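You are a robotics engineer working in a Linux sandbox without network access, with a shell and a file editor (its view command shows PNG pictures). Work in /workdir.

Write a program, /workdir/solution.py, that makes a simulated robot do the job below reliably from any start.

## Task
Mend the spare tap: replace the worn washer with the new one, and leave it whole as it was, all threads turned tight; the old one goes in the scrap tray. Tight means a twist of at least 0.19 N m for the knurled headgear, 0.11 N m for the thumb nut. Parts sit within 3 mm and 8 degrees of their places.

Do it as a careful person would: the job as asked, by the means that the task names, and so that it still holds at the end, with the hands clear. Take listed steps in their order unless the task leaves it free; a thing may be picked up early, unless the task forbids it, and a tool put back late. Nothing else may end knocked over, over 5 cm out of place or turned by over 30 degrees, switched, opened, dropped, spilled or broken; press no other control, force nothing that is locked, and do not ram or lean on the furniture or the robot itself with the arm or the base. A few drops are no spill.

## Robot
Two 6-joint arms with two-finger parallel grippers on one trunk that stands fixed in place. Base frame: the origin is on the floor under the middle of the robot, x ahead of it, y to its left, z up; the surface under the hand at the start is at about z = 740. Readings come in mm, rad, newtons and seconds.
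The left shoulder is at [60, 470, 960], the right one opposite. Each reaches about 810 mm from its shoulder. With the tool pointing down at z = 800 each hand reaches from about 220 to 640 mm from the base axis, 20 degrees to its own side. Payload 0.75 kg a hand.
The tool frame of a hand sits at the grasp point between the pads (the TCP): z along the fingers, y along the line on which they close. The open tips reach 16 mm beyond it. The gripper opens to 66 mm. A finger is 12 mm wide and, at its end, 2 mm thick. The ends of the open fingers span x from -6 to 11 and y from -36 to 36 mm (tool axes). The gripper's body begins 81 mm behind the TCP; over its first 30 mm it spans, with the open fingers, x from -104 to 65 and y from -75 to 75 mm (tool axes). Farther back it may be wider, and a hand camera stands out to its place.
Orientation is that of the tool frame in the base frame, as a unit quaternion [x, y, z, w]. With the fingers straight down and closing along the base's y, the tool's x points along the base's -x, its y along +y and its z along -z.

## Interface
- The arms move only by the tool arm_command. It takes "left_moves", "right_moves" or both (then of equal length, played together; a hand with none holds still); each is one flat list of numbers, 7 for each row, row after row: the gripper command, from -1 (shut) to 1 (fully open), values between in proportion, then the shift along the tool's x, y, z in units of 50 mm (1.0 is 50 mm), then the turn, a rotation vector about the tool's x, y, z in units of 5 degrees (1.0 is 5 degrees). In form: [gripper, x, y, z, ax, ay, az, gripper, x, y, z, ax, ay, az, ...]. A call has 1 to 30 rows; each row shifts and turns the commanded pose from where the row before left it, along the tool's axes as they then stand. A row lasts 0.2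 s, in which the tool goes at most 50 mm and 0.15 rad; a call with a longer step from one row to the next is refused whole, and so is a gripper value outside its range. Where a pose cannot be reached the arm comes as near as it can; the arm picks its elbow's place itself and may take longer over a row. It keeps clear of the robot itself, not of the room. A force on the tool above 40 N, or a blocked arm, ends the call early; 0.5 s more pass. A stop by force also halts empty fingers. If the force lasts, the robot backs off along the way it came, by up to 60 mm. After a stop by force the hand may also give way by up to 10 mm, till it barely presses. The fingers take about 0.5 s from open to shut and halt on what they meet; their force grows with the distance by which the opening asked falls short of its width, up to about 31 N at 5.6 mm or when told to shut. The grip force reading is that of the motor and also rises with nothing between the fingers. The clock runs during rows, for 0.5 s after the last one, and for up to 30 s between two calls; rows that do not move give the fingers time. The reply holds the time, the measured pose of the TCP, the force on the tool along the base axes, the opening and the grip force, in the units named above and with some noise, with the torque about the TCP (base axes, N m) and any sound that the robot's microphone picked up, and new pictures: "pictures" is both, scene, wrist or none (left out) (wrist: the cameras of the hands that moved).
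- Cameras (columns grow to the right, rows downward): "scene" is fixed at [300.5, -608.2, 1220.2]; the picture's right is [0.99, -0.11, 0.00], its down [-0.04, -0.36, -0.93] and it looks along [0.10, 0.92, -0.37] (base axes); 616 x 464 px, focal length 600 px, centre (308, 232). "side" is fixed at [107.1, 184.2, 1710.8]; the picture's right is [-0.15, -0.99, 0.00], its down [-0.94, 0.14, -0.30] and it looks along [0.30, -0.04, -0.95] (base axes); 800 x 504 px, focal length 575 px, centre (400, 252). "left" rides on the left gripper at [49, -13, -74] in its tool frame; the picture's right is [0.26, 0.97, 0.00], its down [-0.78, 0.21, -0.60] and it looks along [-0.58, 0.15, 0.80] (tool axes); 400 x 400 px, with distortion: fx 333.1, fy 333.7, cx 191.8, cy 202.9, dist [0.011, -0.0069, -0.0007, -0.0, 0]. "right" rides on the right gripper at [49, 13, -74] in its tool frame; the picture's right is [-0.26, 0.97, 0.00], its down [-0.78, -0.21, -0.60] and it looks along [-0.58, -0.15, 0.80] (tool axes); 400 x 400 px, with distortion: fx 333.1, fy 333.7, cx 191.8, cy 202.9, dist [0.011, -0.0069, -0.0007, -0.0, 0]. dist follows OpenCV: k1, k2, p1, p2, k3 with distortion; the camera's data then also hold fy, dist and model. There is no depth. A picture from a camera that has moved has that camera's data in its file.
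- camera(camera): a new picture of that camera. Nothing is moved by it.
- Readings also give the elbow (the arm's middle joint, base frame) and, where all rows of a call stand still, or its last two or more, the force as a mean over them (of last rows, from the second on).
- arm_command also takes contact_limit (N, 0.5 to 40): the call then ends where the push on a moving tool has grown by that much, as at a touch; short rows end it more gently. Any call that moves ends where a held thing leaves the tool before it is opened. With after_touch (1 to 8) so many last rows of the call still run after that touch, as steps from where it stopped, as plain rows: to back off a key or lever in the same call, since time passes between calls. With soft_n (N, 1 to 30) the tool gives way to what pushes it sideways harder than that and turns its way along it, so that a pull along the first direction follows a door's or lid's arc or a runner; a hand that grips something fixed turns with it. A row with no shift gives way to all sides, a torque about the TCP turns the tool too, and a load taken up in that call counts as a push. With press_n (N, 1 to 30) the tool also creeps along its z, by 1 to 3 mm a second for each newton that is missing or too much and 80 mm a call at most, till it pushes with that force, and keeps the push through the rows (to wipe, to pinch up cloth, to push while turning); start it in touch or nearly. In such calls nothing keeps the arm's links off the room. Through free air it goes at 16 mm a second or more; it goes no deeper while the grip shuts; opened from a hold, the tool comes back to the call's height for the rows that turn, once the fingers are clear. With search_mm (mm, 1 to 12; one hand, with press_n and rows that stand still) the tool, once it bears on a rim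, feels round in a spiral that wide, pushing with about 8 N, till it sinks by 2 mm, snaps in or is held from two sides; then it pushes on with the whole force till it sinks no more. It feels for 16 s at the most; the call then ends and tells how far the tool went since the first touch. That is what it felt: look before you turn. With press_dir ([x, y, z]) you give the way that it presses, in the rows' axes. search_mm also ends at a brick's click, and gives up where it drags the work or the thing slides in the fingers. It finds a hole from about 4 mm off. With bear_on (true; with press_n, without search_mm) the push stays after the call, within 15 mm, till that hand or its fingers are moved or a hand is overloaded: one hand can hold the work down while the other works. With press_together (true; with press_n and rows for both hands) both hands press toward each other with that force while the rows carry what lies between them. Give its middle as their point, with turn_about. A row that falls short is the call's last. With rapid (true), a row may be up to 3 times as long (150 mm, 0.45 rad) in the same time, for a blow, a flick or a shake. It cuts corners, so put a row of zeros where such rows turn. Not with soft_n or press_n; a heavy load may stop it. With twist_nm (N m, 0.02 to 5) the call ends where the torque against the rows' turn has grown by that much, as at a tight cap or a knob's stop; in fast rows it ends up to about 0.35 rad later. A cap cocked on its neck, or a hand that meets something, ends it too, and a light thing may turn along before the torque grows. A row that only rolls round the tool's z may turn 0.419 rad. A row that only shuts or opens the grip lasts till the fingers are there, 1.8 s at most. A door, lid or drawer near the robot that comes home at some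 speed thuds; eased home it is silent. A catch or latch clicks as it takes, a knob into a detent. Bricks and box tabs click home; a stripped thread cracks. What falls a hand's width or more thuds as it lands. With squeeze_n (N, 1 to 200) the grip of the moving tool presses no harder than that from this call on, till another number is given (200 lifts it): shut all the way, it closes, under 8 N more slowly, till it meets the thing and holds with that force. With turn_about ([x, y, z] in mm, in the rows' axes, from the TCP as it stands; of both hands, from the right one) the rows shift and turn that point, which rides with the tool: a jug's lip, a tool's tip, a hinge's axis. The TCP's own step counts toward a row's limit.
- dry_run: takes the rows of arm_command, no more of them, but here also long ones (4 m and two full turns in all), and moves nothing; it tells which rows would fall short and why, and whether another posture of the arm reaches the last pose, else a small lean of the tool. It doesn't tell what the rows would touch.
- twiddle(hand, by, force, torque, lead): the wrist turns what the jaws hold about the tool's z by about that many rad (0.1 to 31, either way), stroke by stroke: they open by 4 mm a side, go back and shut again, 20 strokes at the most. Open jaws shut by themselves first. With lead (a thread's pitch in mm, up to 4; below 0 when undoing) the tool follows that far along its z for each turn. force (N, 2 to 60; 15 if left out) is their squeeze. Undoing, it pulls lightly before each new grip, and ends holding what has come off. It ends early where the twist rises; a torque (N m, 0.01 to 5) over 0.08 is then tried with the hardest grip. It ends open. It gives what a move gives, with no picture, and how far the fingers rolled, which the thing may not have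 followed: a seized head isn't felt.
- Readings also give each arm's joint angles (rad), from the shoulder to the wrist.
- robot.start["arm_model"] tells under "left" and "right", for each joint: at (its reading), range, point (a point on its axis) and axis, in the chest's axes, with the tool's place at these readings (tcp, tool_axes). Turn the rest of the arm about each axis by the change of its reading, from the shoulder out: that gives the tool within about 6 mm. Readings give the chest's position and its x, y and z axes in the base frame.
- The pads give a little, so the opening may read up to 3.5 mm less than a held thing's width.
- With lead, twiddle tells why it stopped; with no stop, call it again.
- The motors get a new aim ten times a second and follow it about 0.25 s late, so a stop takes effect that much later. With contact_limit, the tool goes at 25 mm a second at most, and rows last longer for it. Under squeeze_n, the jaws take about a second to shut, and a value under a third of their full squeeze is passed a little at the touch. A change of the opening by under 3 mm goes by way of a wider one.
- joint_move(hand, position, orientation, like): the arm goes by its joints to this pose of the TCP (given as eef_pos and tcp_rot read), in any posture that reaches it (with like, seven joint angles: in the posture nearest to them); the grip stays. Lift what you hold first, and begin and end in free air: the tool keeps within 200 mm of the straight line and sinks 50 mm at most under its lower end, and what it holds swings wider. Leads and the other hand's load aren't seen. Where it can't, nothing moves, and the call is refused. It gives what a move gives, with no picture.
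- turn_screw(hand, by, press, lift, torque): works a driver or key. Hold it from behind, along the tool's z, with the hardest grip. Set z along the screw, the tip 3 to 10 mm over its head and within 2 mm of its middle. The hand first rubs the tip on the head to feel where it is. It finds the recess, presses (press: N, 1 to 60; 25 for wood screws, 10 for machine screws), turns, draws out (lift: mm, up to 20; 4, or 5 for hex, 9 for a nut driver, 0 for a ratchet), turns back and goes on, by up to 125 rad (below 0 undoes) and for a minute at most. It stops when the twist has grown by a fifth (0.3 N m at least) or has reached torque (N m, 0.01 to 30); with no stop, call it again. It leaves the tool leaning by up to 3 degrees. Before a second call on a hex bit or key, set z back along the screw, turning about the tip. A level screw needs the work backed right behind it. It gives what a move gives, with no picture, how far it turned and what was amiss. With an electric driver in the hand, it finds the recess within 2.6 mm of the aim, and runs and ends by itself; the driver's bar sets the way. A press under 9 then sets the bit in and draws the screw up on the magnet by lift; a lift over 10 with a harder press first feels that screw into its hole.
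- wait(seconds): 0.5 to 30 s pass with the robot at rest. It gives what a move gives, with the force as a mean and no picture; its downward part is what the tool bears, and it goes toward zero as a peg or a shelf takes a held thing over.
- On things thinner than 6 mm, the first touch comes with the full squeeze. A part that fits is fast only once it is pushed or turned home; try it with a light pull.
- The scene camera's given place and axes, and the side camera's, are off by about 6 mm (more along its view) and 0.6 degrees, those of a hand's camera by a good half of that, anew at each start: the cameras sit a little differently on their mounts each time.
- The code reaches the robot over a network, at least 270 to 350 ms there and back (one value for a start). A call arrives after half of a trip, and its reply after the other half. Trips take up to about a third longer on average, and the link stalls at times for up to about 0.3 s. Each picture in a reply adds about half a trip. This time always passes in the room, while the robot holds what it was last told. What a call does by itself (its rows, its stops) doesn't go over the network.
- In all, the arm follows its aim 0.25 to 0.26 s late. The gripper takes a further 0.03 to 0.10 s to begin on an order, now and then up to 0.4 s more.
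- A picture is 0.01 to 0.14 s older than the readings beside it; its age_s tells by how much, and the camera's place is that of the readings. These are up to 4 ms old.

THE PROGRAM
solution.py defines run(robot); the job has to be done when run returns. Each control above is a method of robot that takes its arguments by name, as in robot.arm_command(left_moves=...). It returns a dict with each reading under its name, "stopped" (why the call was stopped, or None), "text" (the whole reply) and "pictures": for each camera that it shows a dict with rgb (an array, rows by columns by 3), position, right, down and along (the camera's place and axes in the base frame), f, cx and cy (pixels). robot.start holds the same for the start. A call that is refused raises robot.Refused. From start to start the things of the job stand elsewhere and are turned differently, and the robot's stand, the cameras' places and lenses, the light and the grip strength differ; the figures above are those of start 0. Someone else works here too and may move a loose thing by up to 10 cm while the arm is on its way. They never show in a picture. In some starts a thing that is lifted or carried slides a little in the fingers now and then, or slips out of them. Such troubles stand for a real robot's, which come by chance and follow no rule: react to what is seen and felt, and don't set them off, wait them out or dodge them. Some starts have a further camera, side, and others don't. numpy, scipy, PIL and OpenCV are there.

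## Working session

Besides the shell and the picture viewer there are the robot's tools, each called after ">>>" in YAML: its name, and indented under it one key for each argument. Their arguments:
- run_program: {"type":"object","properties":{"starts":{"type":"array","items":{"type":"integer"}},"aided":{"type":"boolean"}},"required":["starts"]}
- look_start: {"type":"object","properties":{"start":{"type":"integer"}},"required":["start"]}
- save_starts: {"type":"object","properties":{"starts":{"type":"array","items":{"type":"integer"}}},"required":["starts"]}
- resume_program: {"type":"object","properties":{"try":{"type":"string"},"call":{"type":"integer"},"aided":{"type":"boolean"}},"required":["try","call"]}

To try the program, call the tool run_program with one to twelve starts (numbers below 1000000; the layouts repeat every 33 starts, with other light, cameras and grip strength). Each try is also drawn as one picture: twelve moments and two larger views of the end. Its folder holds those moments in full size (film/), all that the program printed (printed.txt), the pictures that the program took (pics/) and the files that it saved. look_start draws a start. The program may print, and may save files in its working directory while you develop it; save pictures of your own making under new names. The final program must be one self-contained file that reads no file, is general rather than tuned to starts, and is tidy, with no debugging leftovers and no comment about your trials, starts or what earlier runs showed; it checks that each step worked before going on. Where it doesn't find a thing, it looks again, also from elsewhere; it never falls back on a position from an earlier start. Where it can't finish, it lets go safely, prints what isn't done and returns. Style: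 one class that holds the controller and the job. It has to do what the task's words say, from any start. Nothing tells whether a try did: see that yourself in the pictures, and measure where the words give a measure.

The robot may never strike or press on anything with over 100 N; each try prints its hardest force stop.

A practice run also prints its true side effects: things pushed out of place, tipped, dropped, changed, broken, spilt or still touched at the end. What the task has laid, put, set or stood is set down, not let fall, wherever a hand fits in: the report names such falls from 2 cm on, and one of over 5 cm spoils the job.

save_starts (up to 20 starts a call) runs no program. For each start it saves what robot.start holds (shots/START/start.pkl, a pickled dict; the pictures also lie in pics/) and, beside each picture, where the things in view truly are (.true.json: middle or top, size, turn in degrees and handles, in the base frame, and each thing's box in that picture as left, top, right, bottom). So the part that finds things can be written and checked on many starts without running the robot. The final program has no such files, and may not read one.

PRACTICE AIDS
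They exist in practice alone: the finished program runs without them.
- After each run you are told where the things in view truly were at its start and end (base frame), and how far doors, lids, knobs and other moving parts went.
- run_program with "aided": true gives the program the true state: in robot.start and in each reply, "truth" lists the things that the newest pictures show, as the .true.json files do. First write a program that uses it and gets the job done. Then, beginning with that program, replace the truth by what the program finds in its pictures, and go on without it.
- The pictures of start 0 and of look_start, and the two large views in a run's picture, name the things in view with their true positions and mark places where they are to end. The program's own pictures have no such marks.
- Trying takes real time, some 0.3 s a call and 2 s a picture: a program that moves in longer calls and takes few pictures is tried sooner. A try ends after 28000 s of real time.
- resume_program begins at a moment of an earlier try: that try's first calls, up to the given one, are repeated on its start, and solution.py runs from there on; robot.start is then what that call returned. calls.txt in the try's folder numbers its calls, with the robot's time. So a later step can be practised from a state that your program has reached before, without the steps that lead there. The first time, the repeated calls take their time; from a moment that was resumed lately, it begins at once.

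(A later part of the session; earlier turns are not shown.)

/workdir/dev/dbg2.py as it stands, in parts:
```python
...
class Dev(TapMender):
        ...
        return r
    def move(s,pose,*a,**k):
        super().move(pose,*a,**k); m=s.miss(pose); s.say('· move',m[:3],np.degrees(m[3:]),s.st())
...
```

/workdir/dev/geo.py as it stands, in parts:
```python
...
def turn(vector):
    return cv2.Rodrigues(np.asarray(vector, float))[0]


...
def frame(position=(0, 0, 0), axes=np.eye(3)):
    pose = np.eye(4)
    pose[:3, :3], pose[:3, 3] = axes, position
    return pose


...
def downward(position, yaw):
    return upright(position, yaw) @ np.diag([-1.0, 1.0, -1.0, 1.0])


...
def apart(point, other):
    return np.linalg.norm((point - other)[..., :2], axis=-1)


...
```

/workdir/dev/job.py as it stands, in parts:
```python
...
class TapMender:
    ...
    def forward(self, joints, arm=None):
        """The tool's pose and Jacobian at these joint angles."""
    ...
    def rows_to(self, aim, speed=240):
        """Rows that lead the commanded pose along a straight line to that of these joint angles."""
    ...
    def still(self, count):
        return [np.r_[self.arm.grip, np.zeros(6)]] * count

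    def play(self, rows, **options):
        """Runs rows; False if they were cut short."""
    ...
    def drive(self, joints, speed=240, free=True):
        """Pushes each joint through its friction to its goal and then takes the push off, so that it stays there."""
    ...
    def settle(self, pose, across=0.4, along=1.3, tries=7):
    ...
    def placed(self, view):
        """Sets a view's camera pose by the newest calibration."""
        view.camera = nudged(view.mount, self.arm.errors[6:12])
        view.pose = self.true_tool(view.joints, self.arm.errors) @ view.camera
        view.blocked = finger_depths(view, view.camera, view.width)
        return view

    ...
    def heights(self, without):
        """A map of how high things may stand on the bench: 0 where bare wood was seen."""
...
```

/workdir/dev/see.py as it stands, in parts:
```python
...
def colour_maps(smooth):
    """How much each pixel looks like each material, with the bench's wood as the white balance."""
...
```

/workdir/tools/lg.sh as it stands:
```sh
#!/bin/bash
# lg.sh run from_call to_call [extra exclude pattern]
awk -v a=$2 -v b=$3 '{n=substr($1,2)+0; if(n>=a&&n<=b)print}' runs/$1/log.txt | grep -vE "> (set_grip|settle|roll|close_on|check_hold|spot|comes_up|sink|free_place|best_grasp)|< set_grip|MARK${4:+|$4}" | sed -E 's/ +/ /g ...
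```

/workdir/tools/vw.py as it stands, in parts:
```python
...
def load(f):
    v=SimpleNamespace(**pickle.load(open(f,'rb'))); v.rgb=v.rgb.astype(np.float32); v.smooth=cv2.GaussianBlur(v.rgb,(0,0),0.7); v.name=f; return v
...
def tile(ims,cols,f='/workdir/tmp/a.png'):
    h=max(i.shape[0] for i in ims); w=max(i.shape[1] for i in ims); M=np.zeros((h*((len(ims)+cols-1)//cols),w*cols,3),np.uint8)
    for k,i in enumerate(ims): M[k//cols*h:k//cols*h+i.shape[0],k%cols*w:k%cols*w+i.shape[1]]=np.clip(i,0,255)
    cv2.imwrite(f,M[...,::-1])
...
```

View /workdir/tmp/a.png

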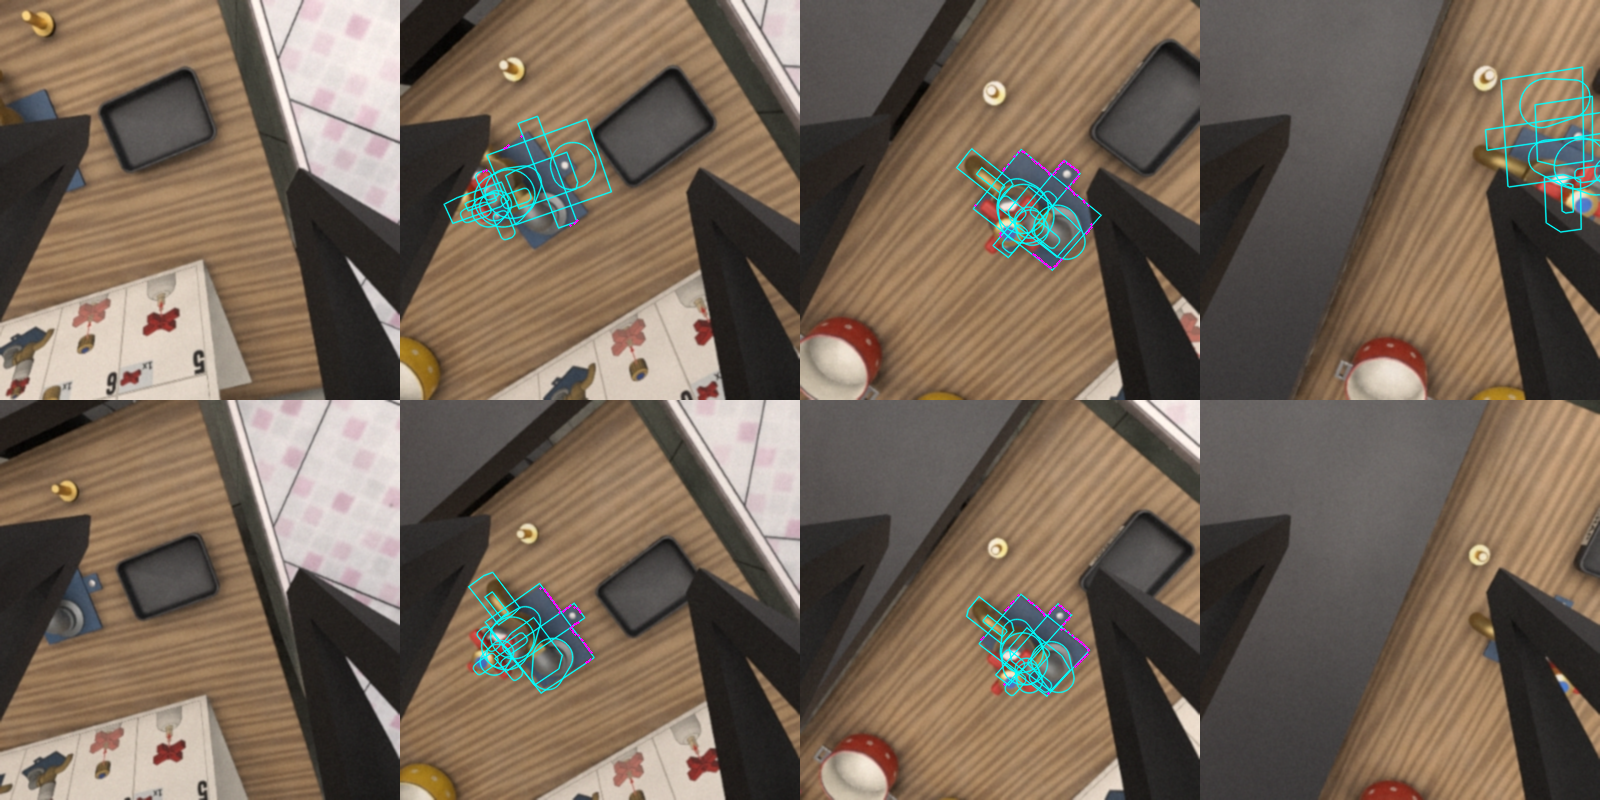

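```bash
cd /workdir && tools/lg.sh 028_start0 214 262 "regrip|close_on" | cut -c1-120; grep -A3 "^210\|^ *210" runs/028_start0/calls.txt | cut -c1-300 | head; grep '!!' runs/028_start0/log.txt | cut -c1-600; ls runs/028_start0 | grep -v "^[ov][0-9]"; cat runs/028_start0/printed.txt | head
```

```text
214 trim [0.1 -0. 5.8] <[-0.46 -0.16 105.64] y164> j-2.62 F[5. -4.9 -0.7] Mz -0.03 w 36.9
215 trim [0.2 -0.29 5.] <[-0.56 0.13 106.44] y164> j-2.62 F[4.1 -4.7 -2.] Mz 0.01 w 36.9
216 < comes_up False 
217 < roll True <[-0.96 0.02 106.45] y104> j2.60 F[2.9 -3.6 0.4] Mz -0.08 w 36.9
219 < roll True <[-1.81 2.42 106.17] y166> j-2.59 F[0.3 -0.3 0.2] Mz 0.16 w 51.9
220 trim [0.39 0.16 1.17] <[-0.86 0.05 102.83] y165> j-2.60 F[3.8 -3. -0.8] Mz -0.04 w 51.9
222 trim [0.65 -0.1 5.89] <[-1.26 0.14 102.94] y165> j-2.61 F[7.4 -8.7 -2.4] Mz 0.11 w 37.0
223 trim [0.5 -0.4 4.7] <[-1.16 0.45 104.13] y165> j-2.61 F[5.8 -6.3 -2.2] Mz -0.05 w 37.0
224 < comes_up False 
225 < roll True <[-0.85 0.72 104.16] y104> j2.61 F[1. -0.6 0.] Mz -0.08 w 37.0
227 < roll True <[-1.98 2.6 104.12] y165> j-2.61 F[-1.6 1.4 0.6] Mz 0.08 w 52.0
228 trim [1.02 0.32 -0.18] <[-1.44 -0.07 104.18] y165> j-2.62 F[-3.8 3.2 0.] Mz 0.04 w 52.0
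229 trim [0.49 0.02 -0.37] <[-0.94 0.23 104.37] y165> j-2.62 F[-3.6 3.9 -1.1] Mz -0.06 w 52.0
231 trim [0.57 -0.06 5.61] <[-1.05 0.23 104.76] y165> j-2.61 F[1.3 -0.7 -3.2] Mz 0.0 w 37.4
232 trim [0.61 -0.06 5.32] <[-1.16 0.24 105.05] y165> j-2.61 F[4. -4.6 -2.6] Mz 0.07 w 37.4
233 < comes_up False 
234 < roll True <[-0.86 0.63 105.24] y104> j2.62 F[-1. 1.1 0.6] Mz -0.13 w 37.4
236 < roll True <[-0.54 0.13 105.16] y165> j-2.61 F[2.7 -1.9 -0.2] Mz 0.11 w 52.4
238 trim [1.02 -1.56 3.93] <[-1.68 1.61 107.22] y165> j-2.61 F[4.3 -5.2 -3.1] Mz -0.06 w 37.2
239 trim [0.27 -0.64 3.61] <[-0.97 0.81 107.54] y165> j-2.61 F[7.3 -8.6 -2.3] Mz 0.0 w 37.2
240 < comes_up False 
241 < roll True <[-1.06 0.22 106.95] y104> j2.62 F[1.4 -1.5 -0.9] Mz -0.07 w 37.2
241 X unscrew the headgear does not come undone
241 X take_from_tap the headgear does not come undone
241 X take_off the headgear does not come undone
241 > withdraw
241 < free_place <[-115.23 177.46 29.15] y-23 l[0.14 0.55]> 
241 > stand <[-115.23 177.46 29.15] y-23 l[0.14 0.55]>
242 move [2.28 -3.11 5.4] <[-2.95 2.96 181.76] y105> j2.62 F[-4.6 5.9 -4.8] Mz -0.09 w 37.2
244 move [3.79 2.27 -2.27] <[-119.25 175.46 189.43] y-23> j0.29 F[-0.7 0.5 -2.] Mz -0.11 w 37.2
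245 move [-1.33 1.71 0.43] <[-114.11 175.81 58.72] y-23> j0.29 F[2.1 -1.1 -1.3] Mz -0.07 w 37.2
246 look 26 headgear [-116. 174.] z30.0 y7.0 t0
246 < check_hold view26 in_hand [-0.48 -0.17 27.02] tilt [3.18 -0.38] part <[-113.47 175.68 31.7] y-23 l[-3.64 0.44]> w 
247 move [1.94 0.48 -0.6] <[-116.53 177.24 31.59] y-23> j0.21 F[-1.4 0.5 -2.2] Mz -0.11 w 37.2
248 trim [0.03 1.01 -2.88] <[-114.89 176.75 29.39] y-23> j0.22 F[-5.1 2.8 3.8] Mz 0.01 w 37.2
250 move [-2.74 2. -1.51] <[-109.83 173.39 50.7] y-23> j0.24 F[4.3 -2.2 -2.3] Mz -0.03 w 52.2
251 move [2.78 -2.57 -2.46] <[-112.59 175.96 176.46] y-23> j0.25 F[-4. 2.7 -0.5] Mz 0.06 w 52.2
252 move [-0.54 0.29 -0.09] <[-112.09 175.68 176.54] y-23> j0.25 F[2.08 -1.27 -0.73] Mz -0.01 w 52.2
254 move [5.09 -0.29 -2.01] <[-85.94 228.01 322.11] y0> j0.49 F[-3.9 1.9 -2.9] Mz 0.02 w 66.0
210 481.1 s arm_command
211 482.7 s arm_command
212 484.3 s arm_command
213 485.8 s arm_command
[210 481s]            !! arm_command {'stopped': 'stopped in row 5 (left hand): the force on the tool passed its limit at 40 N (the readings are from after the stop); the commanded pose is now the measured one', 'stopped in row 5 (left hand)': 'the force on the tool passed its limit at 40 N (the readings are from after the stop); the commanded pose is now the measured one'}
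calls.txt
film
film.png
log.txt
pics
printed.txt
solution.py
state_107.pkl
state_131.pkl
state_158.pkl
state_241.pkl
state_31.pkl
Stopped because the headgear does not come undone. Not done: taking off the headgear, taking off the worn washer, fitting the new washer, fitting the headgear, fitting the bell, fitting the handle, fitting the nut.
calls 254 looks 26 clock 583.2
```

```bash
cd /workdir && python - <<'E'
s=open('dev/dbg2.py').read()
s=s.replace("    def move(s,pose,*a,**k):","""    def drive(s,joints,*a,**k):
        A=s.arm; rec=dict(n=s.n,q0=A.joints.copy(),aim0=A.aim.copy(),sag0=A.sag.copy(),goal=joints.copy(),held=s.held,args=(a,k),side=A.side)
        r=super().drive(joints,*a,**k); rec.update(q1=A.joints.copy(),aim1=A.aim.copy(),sag1=A.sag.copy(),ok=r)
        with open('drives.pkl','ab') as f: pickle.dump(rec,f)
        return r
    def move(s,pose,*a,**k):""")
open('dev/dbg2.py','w').write(s)
E
cat > solution.py <<'E'
import sys; sys.path.insert(0,'/workdir/dev')
from dbg2 import *
def run(robot):
    e=Dev(robot); e.arm=e.arms['right']; e.move(downward(e.arm.points[1]+[190,70,140],0.3)); e.arm=e.arms['left']
    rng=np.random.default_rng(1); p=downward([380,100,740+200],-0.9); e.move(p); recs=[]
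    A=e.arm
    # staircase tests on single wrist joints and the shoulder
    def step(j,d,rest=2):
        aim=A.aim.copy(); aim[j]+=d; e.play(e.rows_to(aim,30)+e.still(rest)); recs.append((j,A.aim.copy(),A.joints.copy(),np.array(e.now['left_joint angles'])[MOVING]))
    for j,d,n in ((3,0.002,7),(4,0.002,7),(1,0.004,9)):
        for sgn in (1,-1,1):
            for _ in range(n if sgn<0 else n//2+2): step(j,sgn*d,1)
    pickle.dump(recs,open('steps.pkl','wb'))
    for i in range(14):
        q=frame(rng.normal(size=3)*[1.5,1.5,3])@p; e.settle(q,0.3,1.0,4)
E
```

```text
(no output)
```

>>> run_program:
  starts: [3,4]

```text
start 3: the program ran to its end; ended at 171 s after 103 calls; force stops 0; side effects: none; picture: runs/029_start3/film.png
truly, at the start (base frame, mm): new washer middle [255.0, -15.0, 759.0], turned -128.0 degrees; bell cover middle [336.0, 100.0, 838.0], turned -90.0 degrees; cross handle middle [336.0, 100.0, 870.0], turned -90.0 degrees; thumb nut middle [336.0, 100.0, 885.0], turned -90.0 degrees; scrap top [391.0, 265.0, 744.0], turned -88.0 degrees; scrap tray middle [391.0, 265.0, 753.0], turned -88.0 degrees; red tin middle [291.0, -235.0, 763.0], turned 0.0 degrees; yellow tin middle [471.0, -235.0, 763.0], turned 0.0 degrees
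truly, at the end (base frame, mm): new washer middle [255.0, -15.0, 759.0], turned -128.0 degrees; bell cover middle [336.0, 100.0, 838.0], turned -90.0 degrees; cross handle middle [336.0, 100.0, 870.0], turned -90.0 degrees; thumb nut middle [336.0, 100.0, 885.0], turned -90.0 degrees; scrap top [391.0, 265.0, 744.0], turned -88.0 degrees; scrap tray middle [391.0, 265.0, 753.0], turned -88.0 degrees; tap leaflet middle [663.0, 68.0, 873.0], turned -88.0 degrees; long spoon middle [234.0, -451.0, 757.0], turned -90.0 degrees; spoon rest middle [234.0, -448.0, 748.0], turned -90.0 degrees; rice rack middle [331.0, -375.0, 755.0], turned -90.0 degrees; divider middle [341.0, -541.0, 755.0], turned -30.0 degrees; red tin middle [291.0, -235.0, 763.0], turned 0.0 degrees; yellow tin middle [471.0, -235.0, 763.0], turned 0.0 degrees; tiffin frame middle [446.0, -450.0, 820.0], turned -90.0 degrees

start 4: the program ran to its end; ended at 183 s after 113 calls; force stops 0; side effects: none; picture: runs/029_start4/film.png
truly, at the start (base frame, mm): new washer middle [339.0, 35.0, 759.0], turned 17.0 degrees; bell cover middle [386.0, 150.0, 838.0], turned -90.0 degrees; cross handle middle [386.0, 150.0, 870.0], turned -90.0 degrees; thumb nut middle [386.0, 150.0, 885.0], turned -90.0 degrees; scrap top [441.0, 315.0, 744.0], turned -88.0 degrees; red tin middle [341.0, -185.0, 763.0], turned 0.0 degrees; scrap tray middle [441.0, 315.0, 753.0], turned -88.0 degrees; yellow tin middle [521.0, -185.0, 763.0], turned 0.0 degrees; tap leaflet middle [645.0, 119.0, 873.0], turned -99.0 degrees; rice rack middle [381.0, -325.0, 755.0], turned -90.0 degrees
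truly, at the end (base frame, mm): new washer middle [339.0, 35.0, 759.0], turned 17.0 degrees; bell cover middle [386.0, 150.0, 838.0], turned -90.0 degrees; cross handle middle [386.0, 150.0, 870.0], turned -90.0 degrees; thumb nut middle [386.0, 150.0, 885.0], turned -90.0 degrees; scrap top [441.0, 315.0, 744.0], turned -88.0 degrees; tap leaflet middle [645.0, 119.0, 873.0], turned -99.0 degrees; scrap tray middle [441.0, 315.0, 753.0], turned -88.0 degrees; long spoon middle [284.0, -401.0, 757.0], turned -90.0 degrees; red tin middle [341.0, -185.0, 763.0], turned 0.0 degrees; spoon rest middle [284.0, -398.0, 748.0], turned -90.0 degrees; yellow tin middle [521.0, -185.0, 763.0], turned 0.0 degrees; divider middle [391.0, -491.0, 755.0], turned -30.0 degrees; rice rack middle [381.0, -325.0, 755.0], turned -90.0 degrees; tiffin frame middle [496.0, -400.0, 820.0], turned -90.0 degrees
```

```bash
cd /workdir && cat > tools/dr.py <<'E'
import pickle,glob,numpy as np
np.set_printoptions(precision=1,suppress=True,linewidth=200)
def drives(run):
    out=[]
    with open(f'/workdir/runs/{run}/drives.pkl','rb') as f:
        while True:
            try: out.append(pickle.load(f))
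            except EOFError: return out
E
cat > tmp/a.py <<'E'
import sys; sys.path.insert(0,'/workdir/tools')
from dr import *
for run in ('029_start3','029_start4'):
    R=pickle.load(open(f'runs/{run}/steps.pkl','rb'))
    for j in (3,4,1):
        r=[x for x in R if x[0]==j]; a0=r[0][2][j]
        print(j,'aim',np.array([x[1][j]-a0 for x in r])*1e3); print('  q  ',np.array([x[2][j]-a0 for x in r])*1e3)
D=[d for d in drives('029_start3') if d['side']=='left'][1:]
for d in D[:26]:
    print(d['n'],'want',(d['goal']-d['q0'])*1e3,'got',(d['q1']-d['q0'])*1e3,'lag0',(d['aim0']-d['q0'])*1e3)
E
python tmp/a.py | sed -E 's/ +/ /g'
```

```text
3 aim [ 6.3 8.3 10.3 12.3 14.3 12.3 10.3 8.3 6.3 4.3 2.3 0.3 2.3 4.3 6.3 8.3 10.3]
 q [ 0. 0. 6.7 6.7 8.3 8.3 10.1 5.6 5.6 5.6 4.8 -2.1 -2.9 -2.9 3.7 4.8 4.8]
4 aim [-2.8 -0.8 1.2 3.2 5.2 3.2 1.2 -0.8 -2.8 -4.8 -6.8 -8.8 -6.8 -4.8 -2.8 -0.8 1.2]
 q [ 0. -0.6 -1.3 7.5 7.7 7.7 8. 11.3 -5.8 -6.7 -7.1 -6.8 -6.8 -6.8 -3.2 2.9 3.1]
1 aim [ -6.2 -2.2 1.8 5.8 9.8 13.8 9.8 5.8 1.8 -2.2 -6.2 -10.2 -14.2 -18.2 -22.2 -18.2 -14.2 -10.2 -6.2 -2.2 1.8]
 q [ 0. -2. -1.1 6.1 6.8 5.9 6.1 6.8 7.2 8.7 8.1 8.5 7. 3.6 2.3 -2.1 -2.5 -2.3 -1.3 -1.4 -2.3]
3 aim [ 9.7 11.7 13.7 15.7 17.7 15.7 13.7 11.7 9.7 7.7 5.7 3.7 5.7 7.7 9.7 11.7 13.7]
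 q [ 0. 0. 0.8 7.5 7.5 7.5 8.3 8.3 8.3 -0.8 -0.8 -0.8 -0.8 -0.8 -0.8 -0.8 3.8]
4 aim [ -4.4 -2.4 -0.4 1.6 3.6 1.6 -0.4 -2.4 -4.4 -6.4 -8.4 -10.4 -8.4 -6.4 -4.4 -2.4 -0.4]
 q [ 0. 0.3 -4. 4.7 5.8 6.2 6.4 4.5 5.1 0.4 0.9 2.6 3.6 1. -0.4 2.2 5.5]
1 aim [ -7.5 -3.5 0.5 4.5 8.5 12.5 8.5 4.5 0.5 -3.5 -7.5 -11.5 -15.5 -19.5 -23.5 -19.5 -15.5 -11.5 -7.5 -3.5 0.5]
 q [ 0. 0.2 4.8 5.3 6.1 9.1 11.2 11.9 11.5 10.8 12.1 11.1 11.7 8.7 6.4 6.4 5.9 5.2 5.9 6.1 5.1]
58 want [ 0. -2.6 0. -6. -0.4 0.7] got [ 0. 0.9 -2.1 -10.1 3.4 1. ] lag0 [-0.2 4.1 3. 2.8 2.7 -3.7]
59 want [ 0. -2.3 0. 4. -1.2 -0.3] got [ 0. 0.2 -0.7 4.3 5.2 -0.8] lag0 [ -0.2 -11.3 4.4 5.9 -2. -3.3]
60 want [ 0. -2.1 0. -0.3 -5.6 0.5] got [-0.1 -2. 1.6 -1.4 -7.7 0.2] lag0 [ -0.2 -10.2 2.9 4.6 -7.4 -2.5]
61 want [ 0. -1.7 0. 9.9 8.6 -1.5] got [-0.4 0.6 -1.7 14.4 3.7 -4.8] lag0 [-0.1 -7.8 0.7 6. -4.3 -2.7]
62 want [ 0. 0. 0. -3.6 6.8 3. ] got [ 0.2 -1.2 1.7 -7.5 2.7 -0.2] lag0 [ 0.2 -10.1 4. 0.5 -0.4 0.4]
63 want [0. 0. 0. 3.3 2.1 3.4] got [-0.8 1.5 -2.6 3.8 14.8 4.9] lag0 [-0.4 -6.5 0.5 5.4 2.7 0.2]
64 want [ 1.9 -10.3 15.4 -3.3 -27.7 0.3] got [ 0.5 -4.7 11.4 -0.9 -39. 0.6] lag0 [ 0.6 -9.2 4.9 3.9 -11. -4.4]
65 want [ 0. -2.7 0. -1.7 10.7 -1.9] got [ 0.6 -2.7 0. -4.2 13.2 -7.5] lag0 [ 1.3 -13.4 6.3 2. 1.3 -3.3]
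66 want [ 0. -0. 0. 1.1 -2.5 6.5] got [-0.5 1. -2.4 3.5 4.2 7.8] lag0 [-0.8 -7.7 2.2 5.6 -2.2 2.6]
67 want [ 0. -0. 0. -1.3 -3.9 -2. ] got [ 0.4 -0.8 2. -1.1 -13.8 -5.7] lag0 [ 0.3 -8.8 4.6 2.1 -8. -2.6]
68 want [ 0. -0. 0. -1.1 7.5 4.3] got [-0.2 -0.2 0.3 0.3 10.7 4.2] lag0 [-0.5 -7. 0.3 2.9 2.9 2.3]
69 want [ 0. -0. 0. -2.8 -10.4 0.1] got [ 0.1 -0.1 -0.1 -3.2 -7.1 0.7] lag0 [ 0.1 -7.6 1.9 1.7 -1.2 -1.3]
70 want [ 0. 0. 0. 0.3 -3.1 -0.5] got [-0.4 -0.2 -0.1 1.1 -2.4 1.2] lag0 [-0.2 -7.6 2.3 3.1 -3.5 -2. ]
71 want [ 0. 5.6 0. 6.6 2.4 -3.5] got [ 0.2 4.3 0.3 5.1 1.9 -5.2] lag0 [ 0.2 -7.6 2.3 1.9 -3.2 -3.1]
72 want [ 0. -0. 0. -7.3 -5. 3.6] got [ 0.4 -1.5 2.2 -3.5 -3.6 1. ] lag0 [-0.4 -6.4 1.9 4.3 -2. 0.4]
73 want [ 0. 0. 0. -4.7 -4. 3.1] got [-0.5 0.8 -1.3 -9.9 -1.8 -0.3] lag0 [-0.5 -6.2 0. -0.6 -3.9 1.2]
74 want [ 0. -0. 0. 6.4 -0.6 2.8] got [-0. -0.5 0.5 6.7 -5. 4.9] lag0 [ 0.3 -8.6 3.6 5.7 -5. 2.1]
75 want [ 0. -0. 0. -0.2 3.8 -2.2] got [-0.1 0.6 -1.1 2.7 1.5 -6.9] lag0 [-0.1 -7.2 1.7 4.4 0.4 -3.5]
76 want [ 0. -0. 0. 6.3 8.5 2.8] got [ 0.2 0. -0.8 6.4 15.4 2.5] lag0 [-0.1 -8.4 3.3 1.8 1.8 3.3]
77 want [ 0. -0. 0. -0.5 -6. 0.5] got [ 0.4 0.6 -0.6 -1.4 -8.1 0.7] lag0 [-0.3 -7.8 3. 2.7 -6.2 -0.4]
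78 want [ 0. -0. 0. -0.2 2.9 0.5] got [-0.2 -1.2 2. 0.3 -5.3 -0.3] lag0 [-0.6 -8.3 2.9 3.7 -3. -0.9]
79 want [ 0. -0. 0. 0. 5.8 0.5] got [ 0.6 0.6 -1. -0.5 9.4 0.7] lag0 [ 0. -6.6 0.2 2.4 4.1 0. ]
80 want [ 0. -7.4 0. -11.1 4.7 2.6] got [-1. -6.9 0.9 -9.4 10. -1.1] lag0 [-0.7 -8.4 3.3 3.3 -0.5 -0.9]
81 want [ 0. -0. 0. 0.7 -6.5 2.2] got [ 0. -0.2 -0.8 -0.6 -5.4 4.6] lag0 [ 0.9 -8.3 1.4 1.1 -4.7 2.9]
82 want [ 0. 6.8 0. 29.7 -6.9 -7.7] got [ -0. 6.8 0.1 27.6 -9.8 -11.6] lag0 [-0.2 -7.6 3. 3.4 -4.8 -3.2]
83 want [ 10.3 1.7 -3. -22.2 6.2 18.6] got [ 8.9 3.5 -3.6 -24.3 10.3 15.4] lag0 [-0.2 -7.8 2.1 4.5 -0.9 3.2]
```

```bash
cd /workdir && cat > tmp/a.py <<'E'
import sys; sys.path.insert(0,'/workdir/tools')
from dr import *
for run in ('029_start3','029_start4'):
    R=pickle.load(open(f'runs/{run}/steps.pkl','rb'))
    for j in (3,4,1):
        r=[x for x in R if x[0]==j]; a0=r[0][3][j]
        print(j,'aim',np.array([x[1][j]-a0 for x in r])*1e3); print('  raw',np.array([x[3][j]-a0 for x in r])*1e3)
    print('std raw', np.std([x[3] for x in R[:34]],0)*1e3,'solved',np.std([x[2] for x in R[:34]],0)*1e3, 'mean diff',np.mean([x[2]-x[3] for x in R],0)*1e3)
s=pickle.load(open('shots/1/start.pkl','rb')); print(s['left_tcp_rot'],s['left_eef_pos'],s['pictures']['left']['along'],s['pictures']['left']['position'], s['arm_model']['left'])
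E
python tmp/a.py | sed -E 's/ +/ /g'
```

```text
3 aim [ 5.6 7.6 9.6 11.6 13.6 11.6 9.6 7.6 5.6 3.6 1.6 -0.4 1.6 3.6 5.6 7.6 9.6]
 raw [ 0. 0. 5. 5. 7. 7. 7. 5. 5. 5. 5. -2. -2. -2. 4. 4. 4.]
4 aim [-2.5 -0.5 1.5 3.5 5.5 3.5 1.5 -0.5 -2.5 -4.5 -6.5 -8.5 -6.5 -4.5 -2.5 -0.5 1.5]
 raw [ 0. 0. 0. 8. 8. 8. 8. 10. -4. -4. -4. -4. -4. -4. -4. 5. 5.]
1 aim [ -4.9 -0.9 3.1 7.1 11.1 15.1 11.1 7.1 3.1 -0.9 -4.9 -8.9 -12.9 -16.9 -20.9 -16.9 -12.9 -8.9 -4.9 -0.9 3.1]
 raw [0. 0. 0. 7. 7. 7. 8. 8. 8. 8. 8. 8. 7. 5. 3. 0. 0. 0. 0. 0. 0.]
std raw [1. 0.3 1.1 2.2 4.4 0.9] solved [0.4 0.9 1.7 2.8 5. 0.8] mean diff [-0. 0.1 -0.5 0. -0.5 0.5]
3 aim [10.5 12.5 14.5 16.5 18.5 16.5 14.5 12.5 10.5 8.5 6.5 4.5 6.5 8.5 10.5 12.5 14.5]
 raw [0. 0. 0. 8. 7. 7. 7. 7. 7. 0. 0. 0. 0. 0. 0. 0. 5.]
4 aim [ -5. -3. -1. 1. 3. 1. -1. -3. -5. -7. -9. -11. -9. -7. -5. -3. -1.]
 raw [ 0. 0. -5. 5. 5. 7. 5. 4. 4. 0. 0. 2. 2. 2. 0. 0. 5.]
1 aim [ -6.6 -2.6 1.4 5.4 9.4 13.4 9.4 5.4 1.4 -2.6 -6.6 -10.6 -14.6 -18.6 -22.6 -18.6 -14.6 -10.6 -6.6 -2.6 1.4]
 raw [ 0. 2. 6. 6. 7. 9. 13. 13. 13. 13. 13. 13. 11. 11. 7. 7. 7. 7. 7. 6. 6.]
std raw [0.5 1. 2.4 2.6 2.9 0.2] solved [0.6 0.8 2.8 2.9 2.6 0.7] mean diff [-0.2 0.4 -0.6 0.3 0.4 0.8]
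[0.001, 1.0, 0.006, -0.008] [329.1, 258.4, 1073.0] [ 0.6 0.2 -0.8] [ 281.4 244.5 1148. ] {'at': [0.66619, -0.04363, 0.0, 1.58005, 0.0, 1.62525, 0.6634], 'range': [[-3.05433, 3.05433], [-1.81514, 1.22173], [0.0, 0.0], [0.03491, 3.10669], [-3.05433, 3.05433], [-1.8326, 2.19911], [-3.05433, 3.05433]], 'point': [[60.0, 470.0, -48.0], [60.0, 470.0, 0.0], [60.0, 470.0, 0.0], [96.5, 441.3, 302.3], [253.6, 317.8, 309.2], [332.2, 256.1, 312.6], [330.6, 257.4, 207.9]], 'axis': [[0.0, 0.0, -1.0], [0.6179, 0.7862, 0.0], [0.0, 0.0, 0.0], [0.6179, 0.7862, 0.0], [-0.7858, 0.6176, -0.0344], [0.6179, 0.7862, 0.0], [0.0158, -0.0125, 0.9998]], 'slides': [False, False, False, False, False, False, False], 'tcp': [329.1, 258.5, 112.9], 'tool_axes': [[-0.9999, 0.0019, 0.015], [0.0021, 0.9999, 0.0124], [-0.015, 0.0125, -0.9998]]}
```

```bash
cd /workdir && cat > tmp/a.py <<'E'
import sys; sys.path.insert(0,'/workdir/tools')
from dr import *
for run in ('029_start3','029_start4'):
    R=pickle.load(open(f'runs/{run}/steps.pkl','rb'))
    Q=np.array([x[3]-R[0][3] for x in R])*1e3; A=np.array([x[1]-R[0][3] for x in R])*1e3
    for j in range(6):
        if j in(1,3,4): print('a',j,' '.join(f'{v:3.0f}' for v in A[:,j]))
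        print('q',j,' '.join(f'{v:3.0f}' for v in Q[:,j]))
E
python tmp/a.py; sed -n '/def move/,/def settle/p' dev/core_old.py | head -60
```

```text
q 0   0   0   0   0   0   0   0   0   0  -2  -2  -2  -2  -2  -2  -2  -2  -2  -2  -2  -2  -2  -2  -2  -2  -2   0   0   0   0   0   0   0   0   0   0   0   0   0   0   0   0   0  -2  -2  -2  -2  -2  -2  -2  -2  -2  -2  -2  -2
a 1 -10 -10 -10 -10 -10 -10 -10 -10 -10 -10 -10 -10 -10 -10 -10 -10 -10 -10 -10 -10 -10 -10 -10 -10 -10 -10 -10 -10 -10 -10 -10 -10 -10 -10  -6  -2   2   6  10  14  10   6   2  -2  -6 -10 -14 -18 -22 -18 -14 -10  -6  -2   2
q 1   0   0   0  -1  -1  -1  -1  -1  -1  -1  -1  -1  -1  -1  -1  -1  -1  -1  -1  -1  -1  -1  -1  -1  -1  -1  -1  -1  -1  -1  -1  -1  -1  -1  -1  -1  -1   6   6   6   7   7   7   7   7   7   6   4   2  -1  -1  -1  -1  -1  -1
q 2   0   0   0   0   0   0   0   0   0   0   0  -2  -2  -2  -4  -2  -2  -2  -2   0   0   0   0  -2  -2  -2   0   0   0   0   0   0   0   0   0   1   1   1   1   3   3   3   0   0   0   0   0   0   0   1   1   1   0   0   0
a 3   6   8  10  12  14  12  10   8   6   4   2  -0   2   4   6   8  10  10  10  10  10  10  10  10  10  10  10  10  10  10  10  10  10  10  10  10  10  10  10  10  10  10  10  10  10  10  10  10  10  10  10  10  10  10  10
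q 3   0   0   5   5   7   7   7   5   5   5   5  -2  -2  -2   4   4   4   4   4   4   4   4   4   4   4   4   4   4   4   4   4   4   4   4   4   4   4   5   5   5   5   5   5   5   5   5   5   9   9   5   7   7   7   7   7
a 4  -5  -5  -5  -5  -5  -5  -5  -5  -5  -5  -5  -5  -5  -5  -5  -5  -5  -3  -1   1   3   5   3   1  -1  -3  -5  -7  -9  -7  -5  -3  -1   1   1   1   1   1   1   1   1   1   1   1   1   1   1   1   1   1   1   1   1   1   1
q 4   0   0  -3  -3   0   0   0  -1  -1  -1  -1   7   7   7   2  -1  -1  -1  -1  -1   7   7   7   7   9  -5  -5  -5  -5  -5  -5  -5   4   4  -1   2   0   7   4  -5  -3   4  12   2   6   4   6   4   9  -3   4  -1   7   4  -1
q 5   0  -2  -2  -2  -2  -2  -2  -2  -2  -2  -2  -2  -2  -2  -2  -2  -2  -2  -2  -2  -2  -2  -2  -2  -2  -2   0   0   0   0   0   0   0   0   0   0   0   0   0   0   0   0   0   0   0   0   0   0   0   0   0   0   0   0   0
q 0   0   0   2   2   2   2   2   2   2   2   2   2   2   2   2   2   2   2   2   2   2   2   2   2   2   2   2   2   2   2   2   2   2   2   2   2   2   2   2   2   2   2   2   2   2   2   2   2   2   2   2   2   2   2   2
a 1 -13 -13 -13 -13 -13 -13 -13 -13 -13 -13 -13 -13 -13 -13 -13 -13 -13 -13 -13 -13 -13 -13 -13 -13 -13 -13 -13 -13 -13 -13 -13 -13 -13 -13  -9  -5  -1   3   7  11   7   3  -1  -5  -9 -13 -17 -21 -25 -21 -17 -13  -9  -5  -1
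q 1   0   0   0   0   0   0   0   0   0   0   0   0   0   0   0   0   0   0   0   0  -2  -2  -2  -2  -2  -2  -2  -2  -2  -2  -2  -2  -2  -2  -2   0   4   4   5   7  11  11  11  11  11  11   9   9   5   5   5   5   5   4   4
q 2   0   0   0  -2  -2  -2  -2  -2  -2  -2  -2  -2  -2  -2  -2  -2  -2  -2  -2   5   5   5   3   3   3   3   1   1  -2  -2  -2  -2  -2  -2  -2  -2  -2  -2   0   0   0   0   0  -2  -4  -6  -6  -6  -6  -6  -4  -4   0   0   0
a 3  10  12  14  16  18  16  14  12  10   8   6   4   6   8  10  12  14  14  14  14  14  14  14  14  14  14  14  14  14  14  14  14  14  14  14  14  14  14  14  14  14  14  14  14  14  14  14  14  14  14  14  14  14  14  14
q 3   0   0   0   8   7   7   7   7   7   0   0   0   0   0   0   0   5   5   5   5   3   3   3   5   5   5   5   5   5   5   5   5   5   3   3   3   3   3   3   5   5   5   5   7   7   5   5   3   3   3   3   3   3   3   7
a 4  -7  -7  -7  -7  -7  -7  -7  -7  -7  -7  -7  -7  -7  -7  -7  -7  -7  -5  -3  -1   1   3   1  -1  -3  -5  -7  -9 -11  -9  -7  -5  -3  -1  -1  -1  -1  -1  -1  -1  -1  -1  -1  -1  -1  -1  -1  -1  -1  -1  -1  -1  -1  -1  -1
q 4   0   0   2  -3  -3  -3  -2  -2  -2  -2  -2  -2  -2  -2  -2  -2   0   0   0  -5   5   5   7   5   4   4   0   0   2   2   2   0   0   5   5   2   9   4   2   2   5   4   5   7  10   2   5   7   5   5   2   4  -2   0   2
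q 5   0   0   1   1   1   1   1   1   1   1   1   1   1   1   1   1   1   1   1   1   1   1   1   1   1   1   1   1   1   1   1   1   1   1   1   1   1   1   1   1   1   1   1   1   1   1   1   1   1   1   1   1   1   1   1
    def move(self, pose, hand="left", **options):
        joints = self.joints_for(pose, hand)
        if joints is None:
            raise RuntimeError("out of reach")
        return self.drive(joints - self.joints[hand], hand, **options)

    def settle(self, pose, across=0.5, along=1.0, tilt=0.7, tries=14):
```

```bash
cd /workdir && cat > tmp/a.py <<'E'
import sys; sys.path.insert(0,'/workdir/tools')
from dr import *
np.set_printoptions(precision=2)
for run in ('029_start3','029_start4'):
    D=[d for d in drives(run) if d['side']=='left'][1:]
    l0=np.array([d['aim0']-d['q0'] for d in D])*1e3; l1=np.array([d['aim1']-d['q1'] for d in D])*1e3; w=np.array([d['goal']-d['q0'] for d in D])*1e3; g=np.array([d['q1']-d['q0'] for d in D])*1e3
    da=np.array([d['aim1']-d['aim0'] for d in D])*1e3
    print(run,len(D),'lag mean',l1.mean(0),'std',l1.std(0),'err std',(g-w).std(0))
    for j in range(6):
        X=np.c_[np.ones(len(D)),l0[:,j]-l0[:,j].mean(),np.clip(da[:,j],-4,4)]; c=np.linalg.lstsq(X,l1[:,j],rcond=None)[0]; print('  ',j,c,(l1[:,j]-X@c).std().round(2))
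    for j in (1,3,4):
        o=np.argsort(w[:,j]); print(j,' '.join(f'{a:.0f}>{b:.0f}' for a,b in zip(w[o,j],g[o,j]) if abs(a)>0.3))
E
python tmp/a.py
```

```text
029_start3 45 lag mean [-0.05 -8.53  2.56  3.35 -2.56 -0.3 ] std [0.49 1.88 1.57 1.57 3.7  2.33] err std [0.49 1.88 1.57 1.98 5.53 2.29]
   0 [-0.05 -0.3   0.15] 0.43
   1 [-8.56  0.01  0.17] 1.85
   2 [2.65 0.04 0.47] 1.38
   3 [ 3.36 -0.12  0.01] 1.56
   4 [-2.6  -0.31  0.19] 3.57
   5 [-0.3  -0.21  0.02] 2.28
1 -10>-5 -8>-9 -8>-5 -7>-7 -3>-2 -3>-2 -3>-1 -3>-3 -3>1 -2>-0 -2>0 -2>-2 -2>1 2>4 2>10 4>5 4>7 6>4 7>7
3 -22>-24 -20>-19 -11>-9 -10>-9 -7>-3 -6>-10 -6>-6 -5>-10 -4>-5 -4>-5 -4>-7 -3>-1 -3>-3 -2>-1 -2>-4 -2>1 -2>-1 -1>-1 -1>0 -1>-2 -1>-1 -0>-2 1>-1 1>3 1>2 3>4 4>4 5>8 6>6 6>7 7>5 10>14 21>20 26>27 30>28
4 -28>-39 -14>-10 -11>-21 -10>-7 -8>-13 -7>-10 -6>-5 -6>-8 -6>-8 -5>-4 -4>-2 -4>-14 -4>-5 -4>-0 -3>-2 -3>-15 -3>4 -2>4 -1>5 -1>-5 -0>-2 -0>3 1>3 1>-0 2>15 2>0 2>2 3>-5 4>1 4>-4 4>9 5>10 6>9 6>10 7>18 7>3 7>13 8>11 8>8 8>15 9>4 9>10 11>13
029_start4 55 lag mean [  0.56 -13.04   5.22  10.03  -4.79  -3.11] std [0.6  2.25 1.75 1.97 2.71 1.62] err std [0.6  2.36 1.8  2.27 3.02 1.55]
   0 [0.51 0.2  0.45] 0.46
   1 [-13.04   0.3    0.14] 2.12
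   2 [5.37 0.14 0.39] 1.67
   3 [10.07  0.21  0.13] 1.89
   4 [-4.8   0.26  0.09] 2.59
   5 [-3.12  0.11  0.09] 1.6
1 -22>-13 -11>-6 -6>-2 -6>-5 -6>-7 -5>-7 -5>-2 -5>-3 -4>-1 -4>1 -4>1 -4>2 -4>-5 -3>0 -3>-4 -3>-0 -3>-1 -3>-2 -3>-1 -3>-1 -3>-2 -2>-2 -2>1 -2>1 -2>-4 -2>-0 2>5 2>5 2>8 3>5 5>11 5>11 6>4 19>22
3 -21>-22 -20>-20 -10>-4 -8>-5 -7>-9 -7>-5 -7>-10 -6>-6 -5>-3 -4>-9 -4>-2 -3>-4 -3>-1 -3>-0 -2>-1 -2>-1 -2>-1 -2>-2 -1>-5 -1>1 -1>-3 -1>1 -1>2 -1>-2 -1>-2 -1>-1 -0>-1 1>-0 1>0 1>3 1>3 1>2 1>4 2>-0 2>2 3>3 4>-1 4>2 4>3 5>9 6>5 6>3 9>10 22>22 23>18 31>31
4 -34>-36 -9>-15 -7>-4 -7>-6 -7>-3 -6>-7 -6>-9 -5>-8 -5>-6 -4>-0 -3>0 -3>-1 -3>-3 -3>-9 -3>-3 -2>-2 -2>-3 -2>0 -2>-0 -1>1 -1>-6 -1>3 -1>-2 -1>-1 -0>3 -0>-1 0>2 1>1 2>4 2>-0 2>0 2>6 2>5 2>-0 2>-2 3>-2 3>6 3>8 3>0 3>1 3>6 4>-1 4>7 5>8 5>2 7>6 8>3 8>11 8>14 9>6 10>8 12>11 14>16
```

```bash
cd /workdir && cat > tmp/a.py <<'E'
import sys; sys.path[:0]=['/workdir/tools','/workdir/dev']
from dr import *
from job import *
np.set_printoptions(precision=2)
for run,s in (('029_start3',3),('029_start4',4)):
    class R: start=pickle.load(open(f'shots/{s}/start.pkl','rb'))
    e=TapMender(R)
    D=[d for d in drives(run) if d['side']=='left'][1:]
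    l1=np.array([d['aim1']-d['q1'] for d in D]); print(np.corrcoef(l1.T))
    J=e.forward(D[0]['q1'])[1]; Rz=turn(UP*0.9)
    C=(l1-l1.mean(0))@J.T; C=np.c_[C[:,:3]@Rz.T,C[:,3:]@Rz.T*1e3]; print('cart std const sag',C.std(0))
    E=np.array([d['q1']-d['goal'] for d in D])@J.T; E=np.c_[E[:,:3]@Rz.T,E[:,3:]@Rz.T*1e3]; print('cart std now',E.std(0))
    print('J',np.round(Rz@J[:3]))
E
python tmp/a.py
```

```text
[[ 1.   -0.12  0.19 -0.12 -0.09  0.2 ]
 [-0.12  1.   -0.58 -0.16  0.17  0.28]
 [ 0.19 -0.58  1.   -0.   -0.44 -0.28]
 [-0.12 -0.16 -0.    1.   -0.11  0.  ]
 [-0.09  0.17 -0.44 -0.11  1.    0.24]
 [ 0.2   0.28 -0.28  0.    0.24  1.  ]]
cart std const sag [0.67 0.36 0.75 1.52 3.69 2.32]
cart std now [1.01 0.43 0.75 1.94 5.45 2.34]
J [[  22.  -20. -255.    8. -200.    0.]
 [-488.   -1.  -11. -196.   -8.    0.]
 [   0. -488. -293.   -2.    1.    0.]]
[[ 1.    0.15 -0.04 -0.28  0.18  0.4 ]
 [ 0.15  1.   -0.45  0.02 -0.04  0.09]
 [-0.04 -0.45  1.    0.02 -0.13 -0.16]
 [-0.28  0.02  0.02  1.   -0.07 -0.34]
 [ 0.18 -0.04 -0.13 -0.07  1.   -0.15]
 [ 0.4   0.09 -0.16 -0.34 -0.15  1.  ]]
cart std const sag [0.64 0.42 0.98 1.94 3.2  1.42]
cart std now [0.7  0.47 1.01 2.2  3.92 1.42]
J [[  23.  -21. -256.    8. -200.    0.]
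 [-487.   -1.  -11. -196.   -8.    0.]
 [   0. -488. -292.   -2.    2.    0.]]
```

```bash
cd /workdir && tools/lg.sh 028_start3 404 522 "regrip|close_on|· move|· trim" | cut -c1-130 | tail -62
```

```text
415 < sink True 
423 < sink True 
424 < sink True 
424 < thread_on True 
426 > inspect handle
429 look 55 handle [0. 0.] z124.0 y-90.0 t0
429 < inspect {pose=<[0.23 -0.3 124.43] y1 l[0. -0.]> score=0.93 rise=0.43} 
429 > put_on nut
429 > fetch nut
430 < best_grasp <[-46.95 134.28 20.] y1 l[0. 0.]> 
433 look 56 nut [-33. 190.] z0.0 y-15.0 t0
433 < spot {pose=<[-36.44 188.7 0.] y-0 l[0. 0.]> score=0.85} 
433 < best_grasp <[-35.97 188.52 20.] y-21 l[0. 0.]> 
437 look 57 nut [-33. 190.] z0.0 y-15.0 t0
437 < spot {pose=<[-36.46 189.16 -0.] y0 l[0. 0.]> score=0.85} 
442 look 58 nut [-33. 190.] z0.0 y-15.0 t0
449 look 59 nut [-31. 188.] z26.0 y-14.0 t0
449 < check_hold view59 in_hand [0.66 0.49 20.28] tilt [1.2 -0.63] part <[-35.33 187.81 25.97] y0 l[-0.67 -0.38]> w 21.9 score 0.8
449 > offer nut
453 look 60 nut [2. 1.] z155.0 y103.0 t0
453 < check_hold view60 in_hand [0.2 0.4 20.58] tilt [0.74 -0.79] part <[1.41 1.01 155.5] y118 l[0.31 0.1]> w 21.9 score 0.83
453 > thread_on 1.71 [0. 0. 0.]
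461 < sink True 
461 < sink True 
461 < thread_on True 
461 > catches
462 < roll True <[-0.23 -0.26 162.63] y157> j-2.62 F[-2.6 1.9 0.9] Mz 0.07 w 21.8
465 < comes_up False 
465 < catches True 
465 > screw_home nut 5.70
467 < roll True <[-0.7 0.46 162.94] y96> j2.61 F[-4.8 5. -0.9] Mz -0.09 w 35.8
469 < roll True <[-0.71 -0.05 162.13] y157> j-2.61 F[-1.2 -0.6 -0.5] Mz 0.12 w 21.8
471 < roll True <[0. 0.14 162.47] y96> j2.61 F[-0.2 1.1 -0.3] Mz -0.13 w 35.8
473 < roll True <[-0.5 -0.16 161.86] y157> j-2.61 F[-2.1 1. 0.2] Mz 0.1 w 21.8
475 < roll True <[-0.11 -0.25 162.05] y96> j2.61 F[-1.9 1.7 0.5] Mz -0.04 w 35.8
477 < roll True <[-0.31 -0.26 161.35] y157> j-2.62 F[-1.8 2.2 1.1] Mz 0.1 w 21.8
479 < roll True <[-0.32 -0.65 161.53] y96> j2.60 F[1. -0.9 0.4] Mz -0.1 w 35.7
484 < roll True <[-1.15 -0.13 157.4] y156> j-2.62 F[0.7 -3. 1.3] Mz 0.09 w 21.8
486 < roll True <[0.02 -0.13 157.79] y96> j2.61 F[0.5 -1.8 -0.9] Mz -0.07 w 35.7
488 < roll True <[-0.29 -0.32 157.37] y157> j-2.62 F[0.9 -1.9 -0.1] Mz 0.12 w 21.8
490 < roll True <[0.12 -0.82 157.76] y96> j2.61 F[1.4 -1.9 -0.1] Mz -0.09 w 35.7
493 < roll True <[-0.84 -0.34 157.51] y157> j-2.61 F[-5.7 4.9 -0.7] Mz 0.08 w 21.8
495 < roll True <[0.44 -1.04 158.2] y96> j2.61 F[-0.2 -0.2 0.2] Mz -0.05 w 35.7
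500 !! arm_command {'stopped': 'stopped in row 5 (left hand): the torque grew by the amount asked; the commanded pose is now the m
500 < roll False <[-0.9 -0.32 155.2] y8> j1.07 F[-2.3 2.6 0.] Mz -0.32 w 21.8
500 > tighten nut
502 < roll True <[-0.39 -0.24 155.23] y33> j1.51 F[0.1 1.4 -0.7] Mz -0.07 w 35.7
503 < roll True <[-0.4 -0.84 155.31] y31> j1.47 F[-0.7 0.5 -0.8] Mz 0.07 w 35.7
504 < roll True <[-0.01 -1.34 155.39] y28> j1.41 F[2.7 -2.8 1.6] Mz 0.05 w 35.7
505 < roll True <[-1.09 -0.31 155.29] y25> j1.36 F[-0.7 1.1 0.] Mz 0.07 w 35.7
506 < roll True <[-1.19 -0.52 155.3] y22> j1.31 F[-2.2 1.4 -0.5] Mz 0.06 w 35.7
508 < roll True <[-0.29 -0.33 155.42] y19> j1.26 F[-0.8 -0.3 0.4] Mz 0.05 w 35.7
510 < roll True <[-0.49 -0.53 155.41] y16> j1.21 F[0.9 -0.7 0.3] Mz 0.22 w 21.9
511 < roll True <[-0.5 -0.52 155.4] y13> j1.15 F[2. -3.9 2.8] Mz 0.15 w 21.8
512 < roll True <[-0.51 -0.52 155.39] y9> j1.08 F[0.4 -0.6 0.1] Mz 0.17 w 21.6
513 < roll True <[-0.3 -0.41 155.38] y6> j1.04 F[-0.6 -0.7 2.] Mz 0.31 w 21.8
514 < roll True <[-0.71 -0.51 155.37] y3> j0.98 F[0.3 -3. 1.8] Mz 0.4 w 21.8
514 < tighten True 
516 > inspect nut
519 look 61 nut [0. 0.] z137.0 y81.0 t0
519 < inspect {pose=<[-0.42 0.58 137.49] y0 l[-0. 0.]> score=0.78 rise=0.99} 
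519 > withdraw
```

```bash
cd /workdir && cat > tmp/hm.py <<'E'
import sys; sys.path[:0]=['/workdir/tools','/workdir/dev']
from vw import *
from dbg2 import *
ims=[]
for f in sys.argv[1:]:
    d=pickle.load(open(f,'rb')); e=TapMender.__new__(TapMender); e.__dict__.update(d)
    for v in e.survey: v.smooth=v.smooth.astype(np.float32); v.maps=colour_maps(v.smooth); e.placed(v)
    H=e.heights(None); im=cv2.applyColorMap(np.clip(H*1.5,0,255).astype(np.uint8),cv2.COLORMAP_TURBO)[...,::-1]; im[H==0]=(255,255,255)
    R=apart(e.cells,e.arm.points[1]); im[(abs(R-300)<3)|(abs(R-520)<3)]=0
    ims.append(cv2.resize(im[::-1,::-1],None,fx=3,fy=3,interpolation=cv2.INTER_NEAREST))
tile(ims,4)
E
python tmp/hm.py runs/028_start0/state_158.pkl runs/028_start1/state_213.pkl runs/028_start3/state_207.pkl
```

```text
(no output)
```

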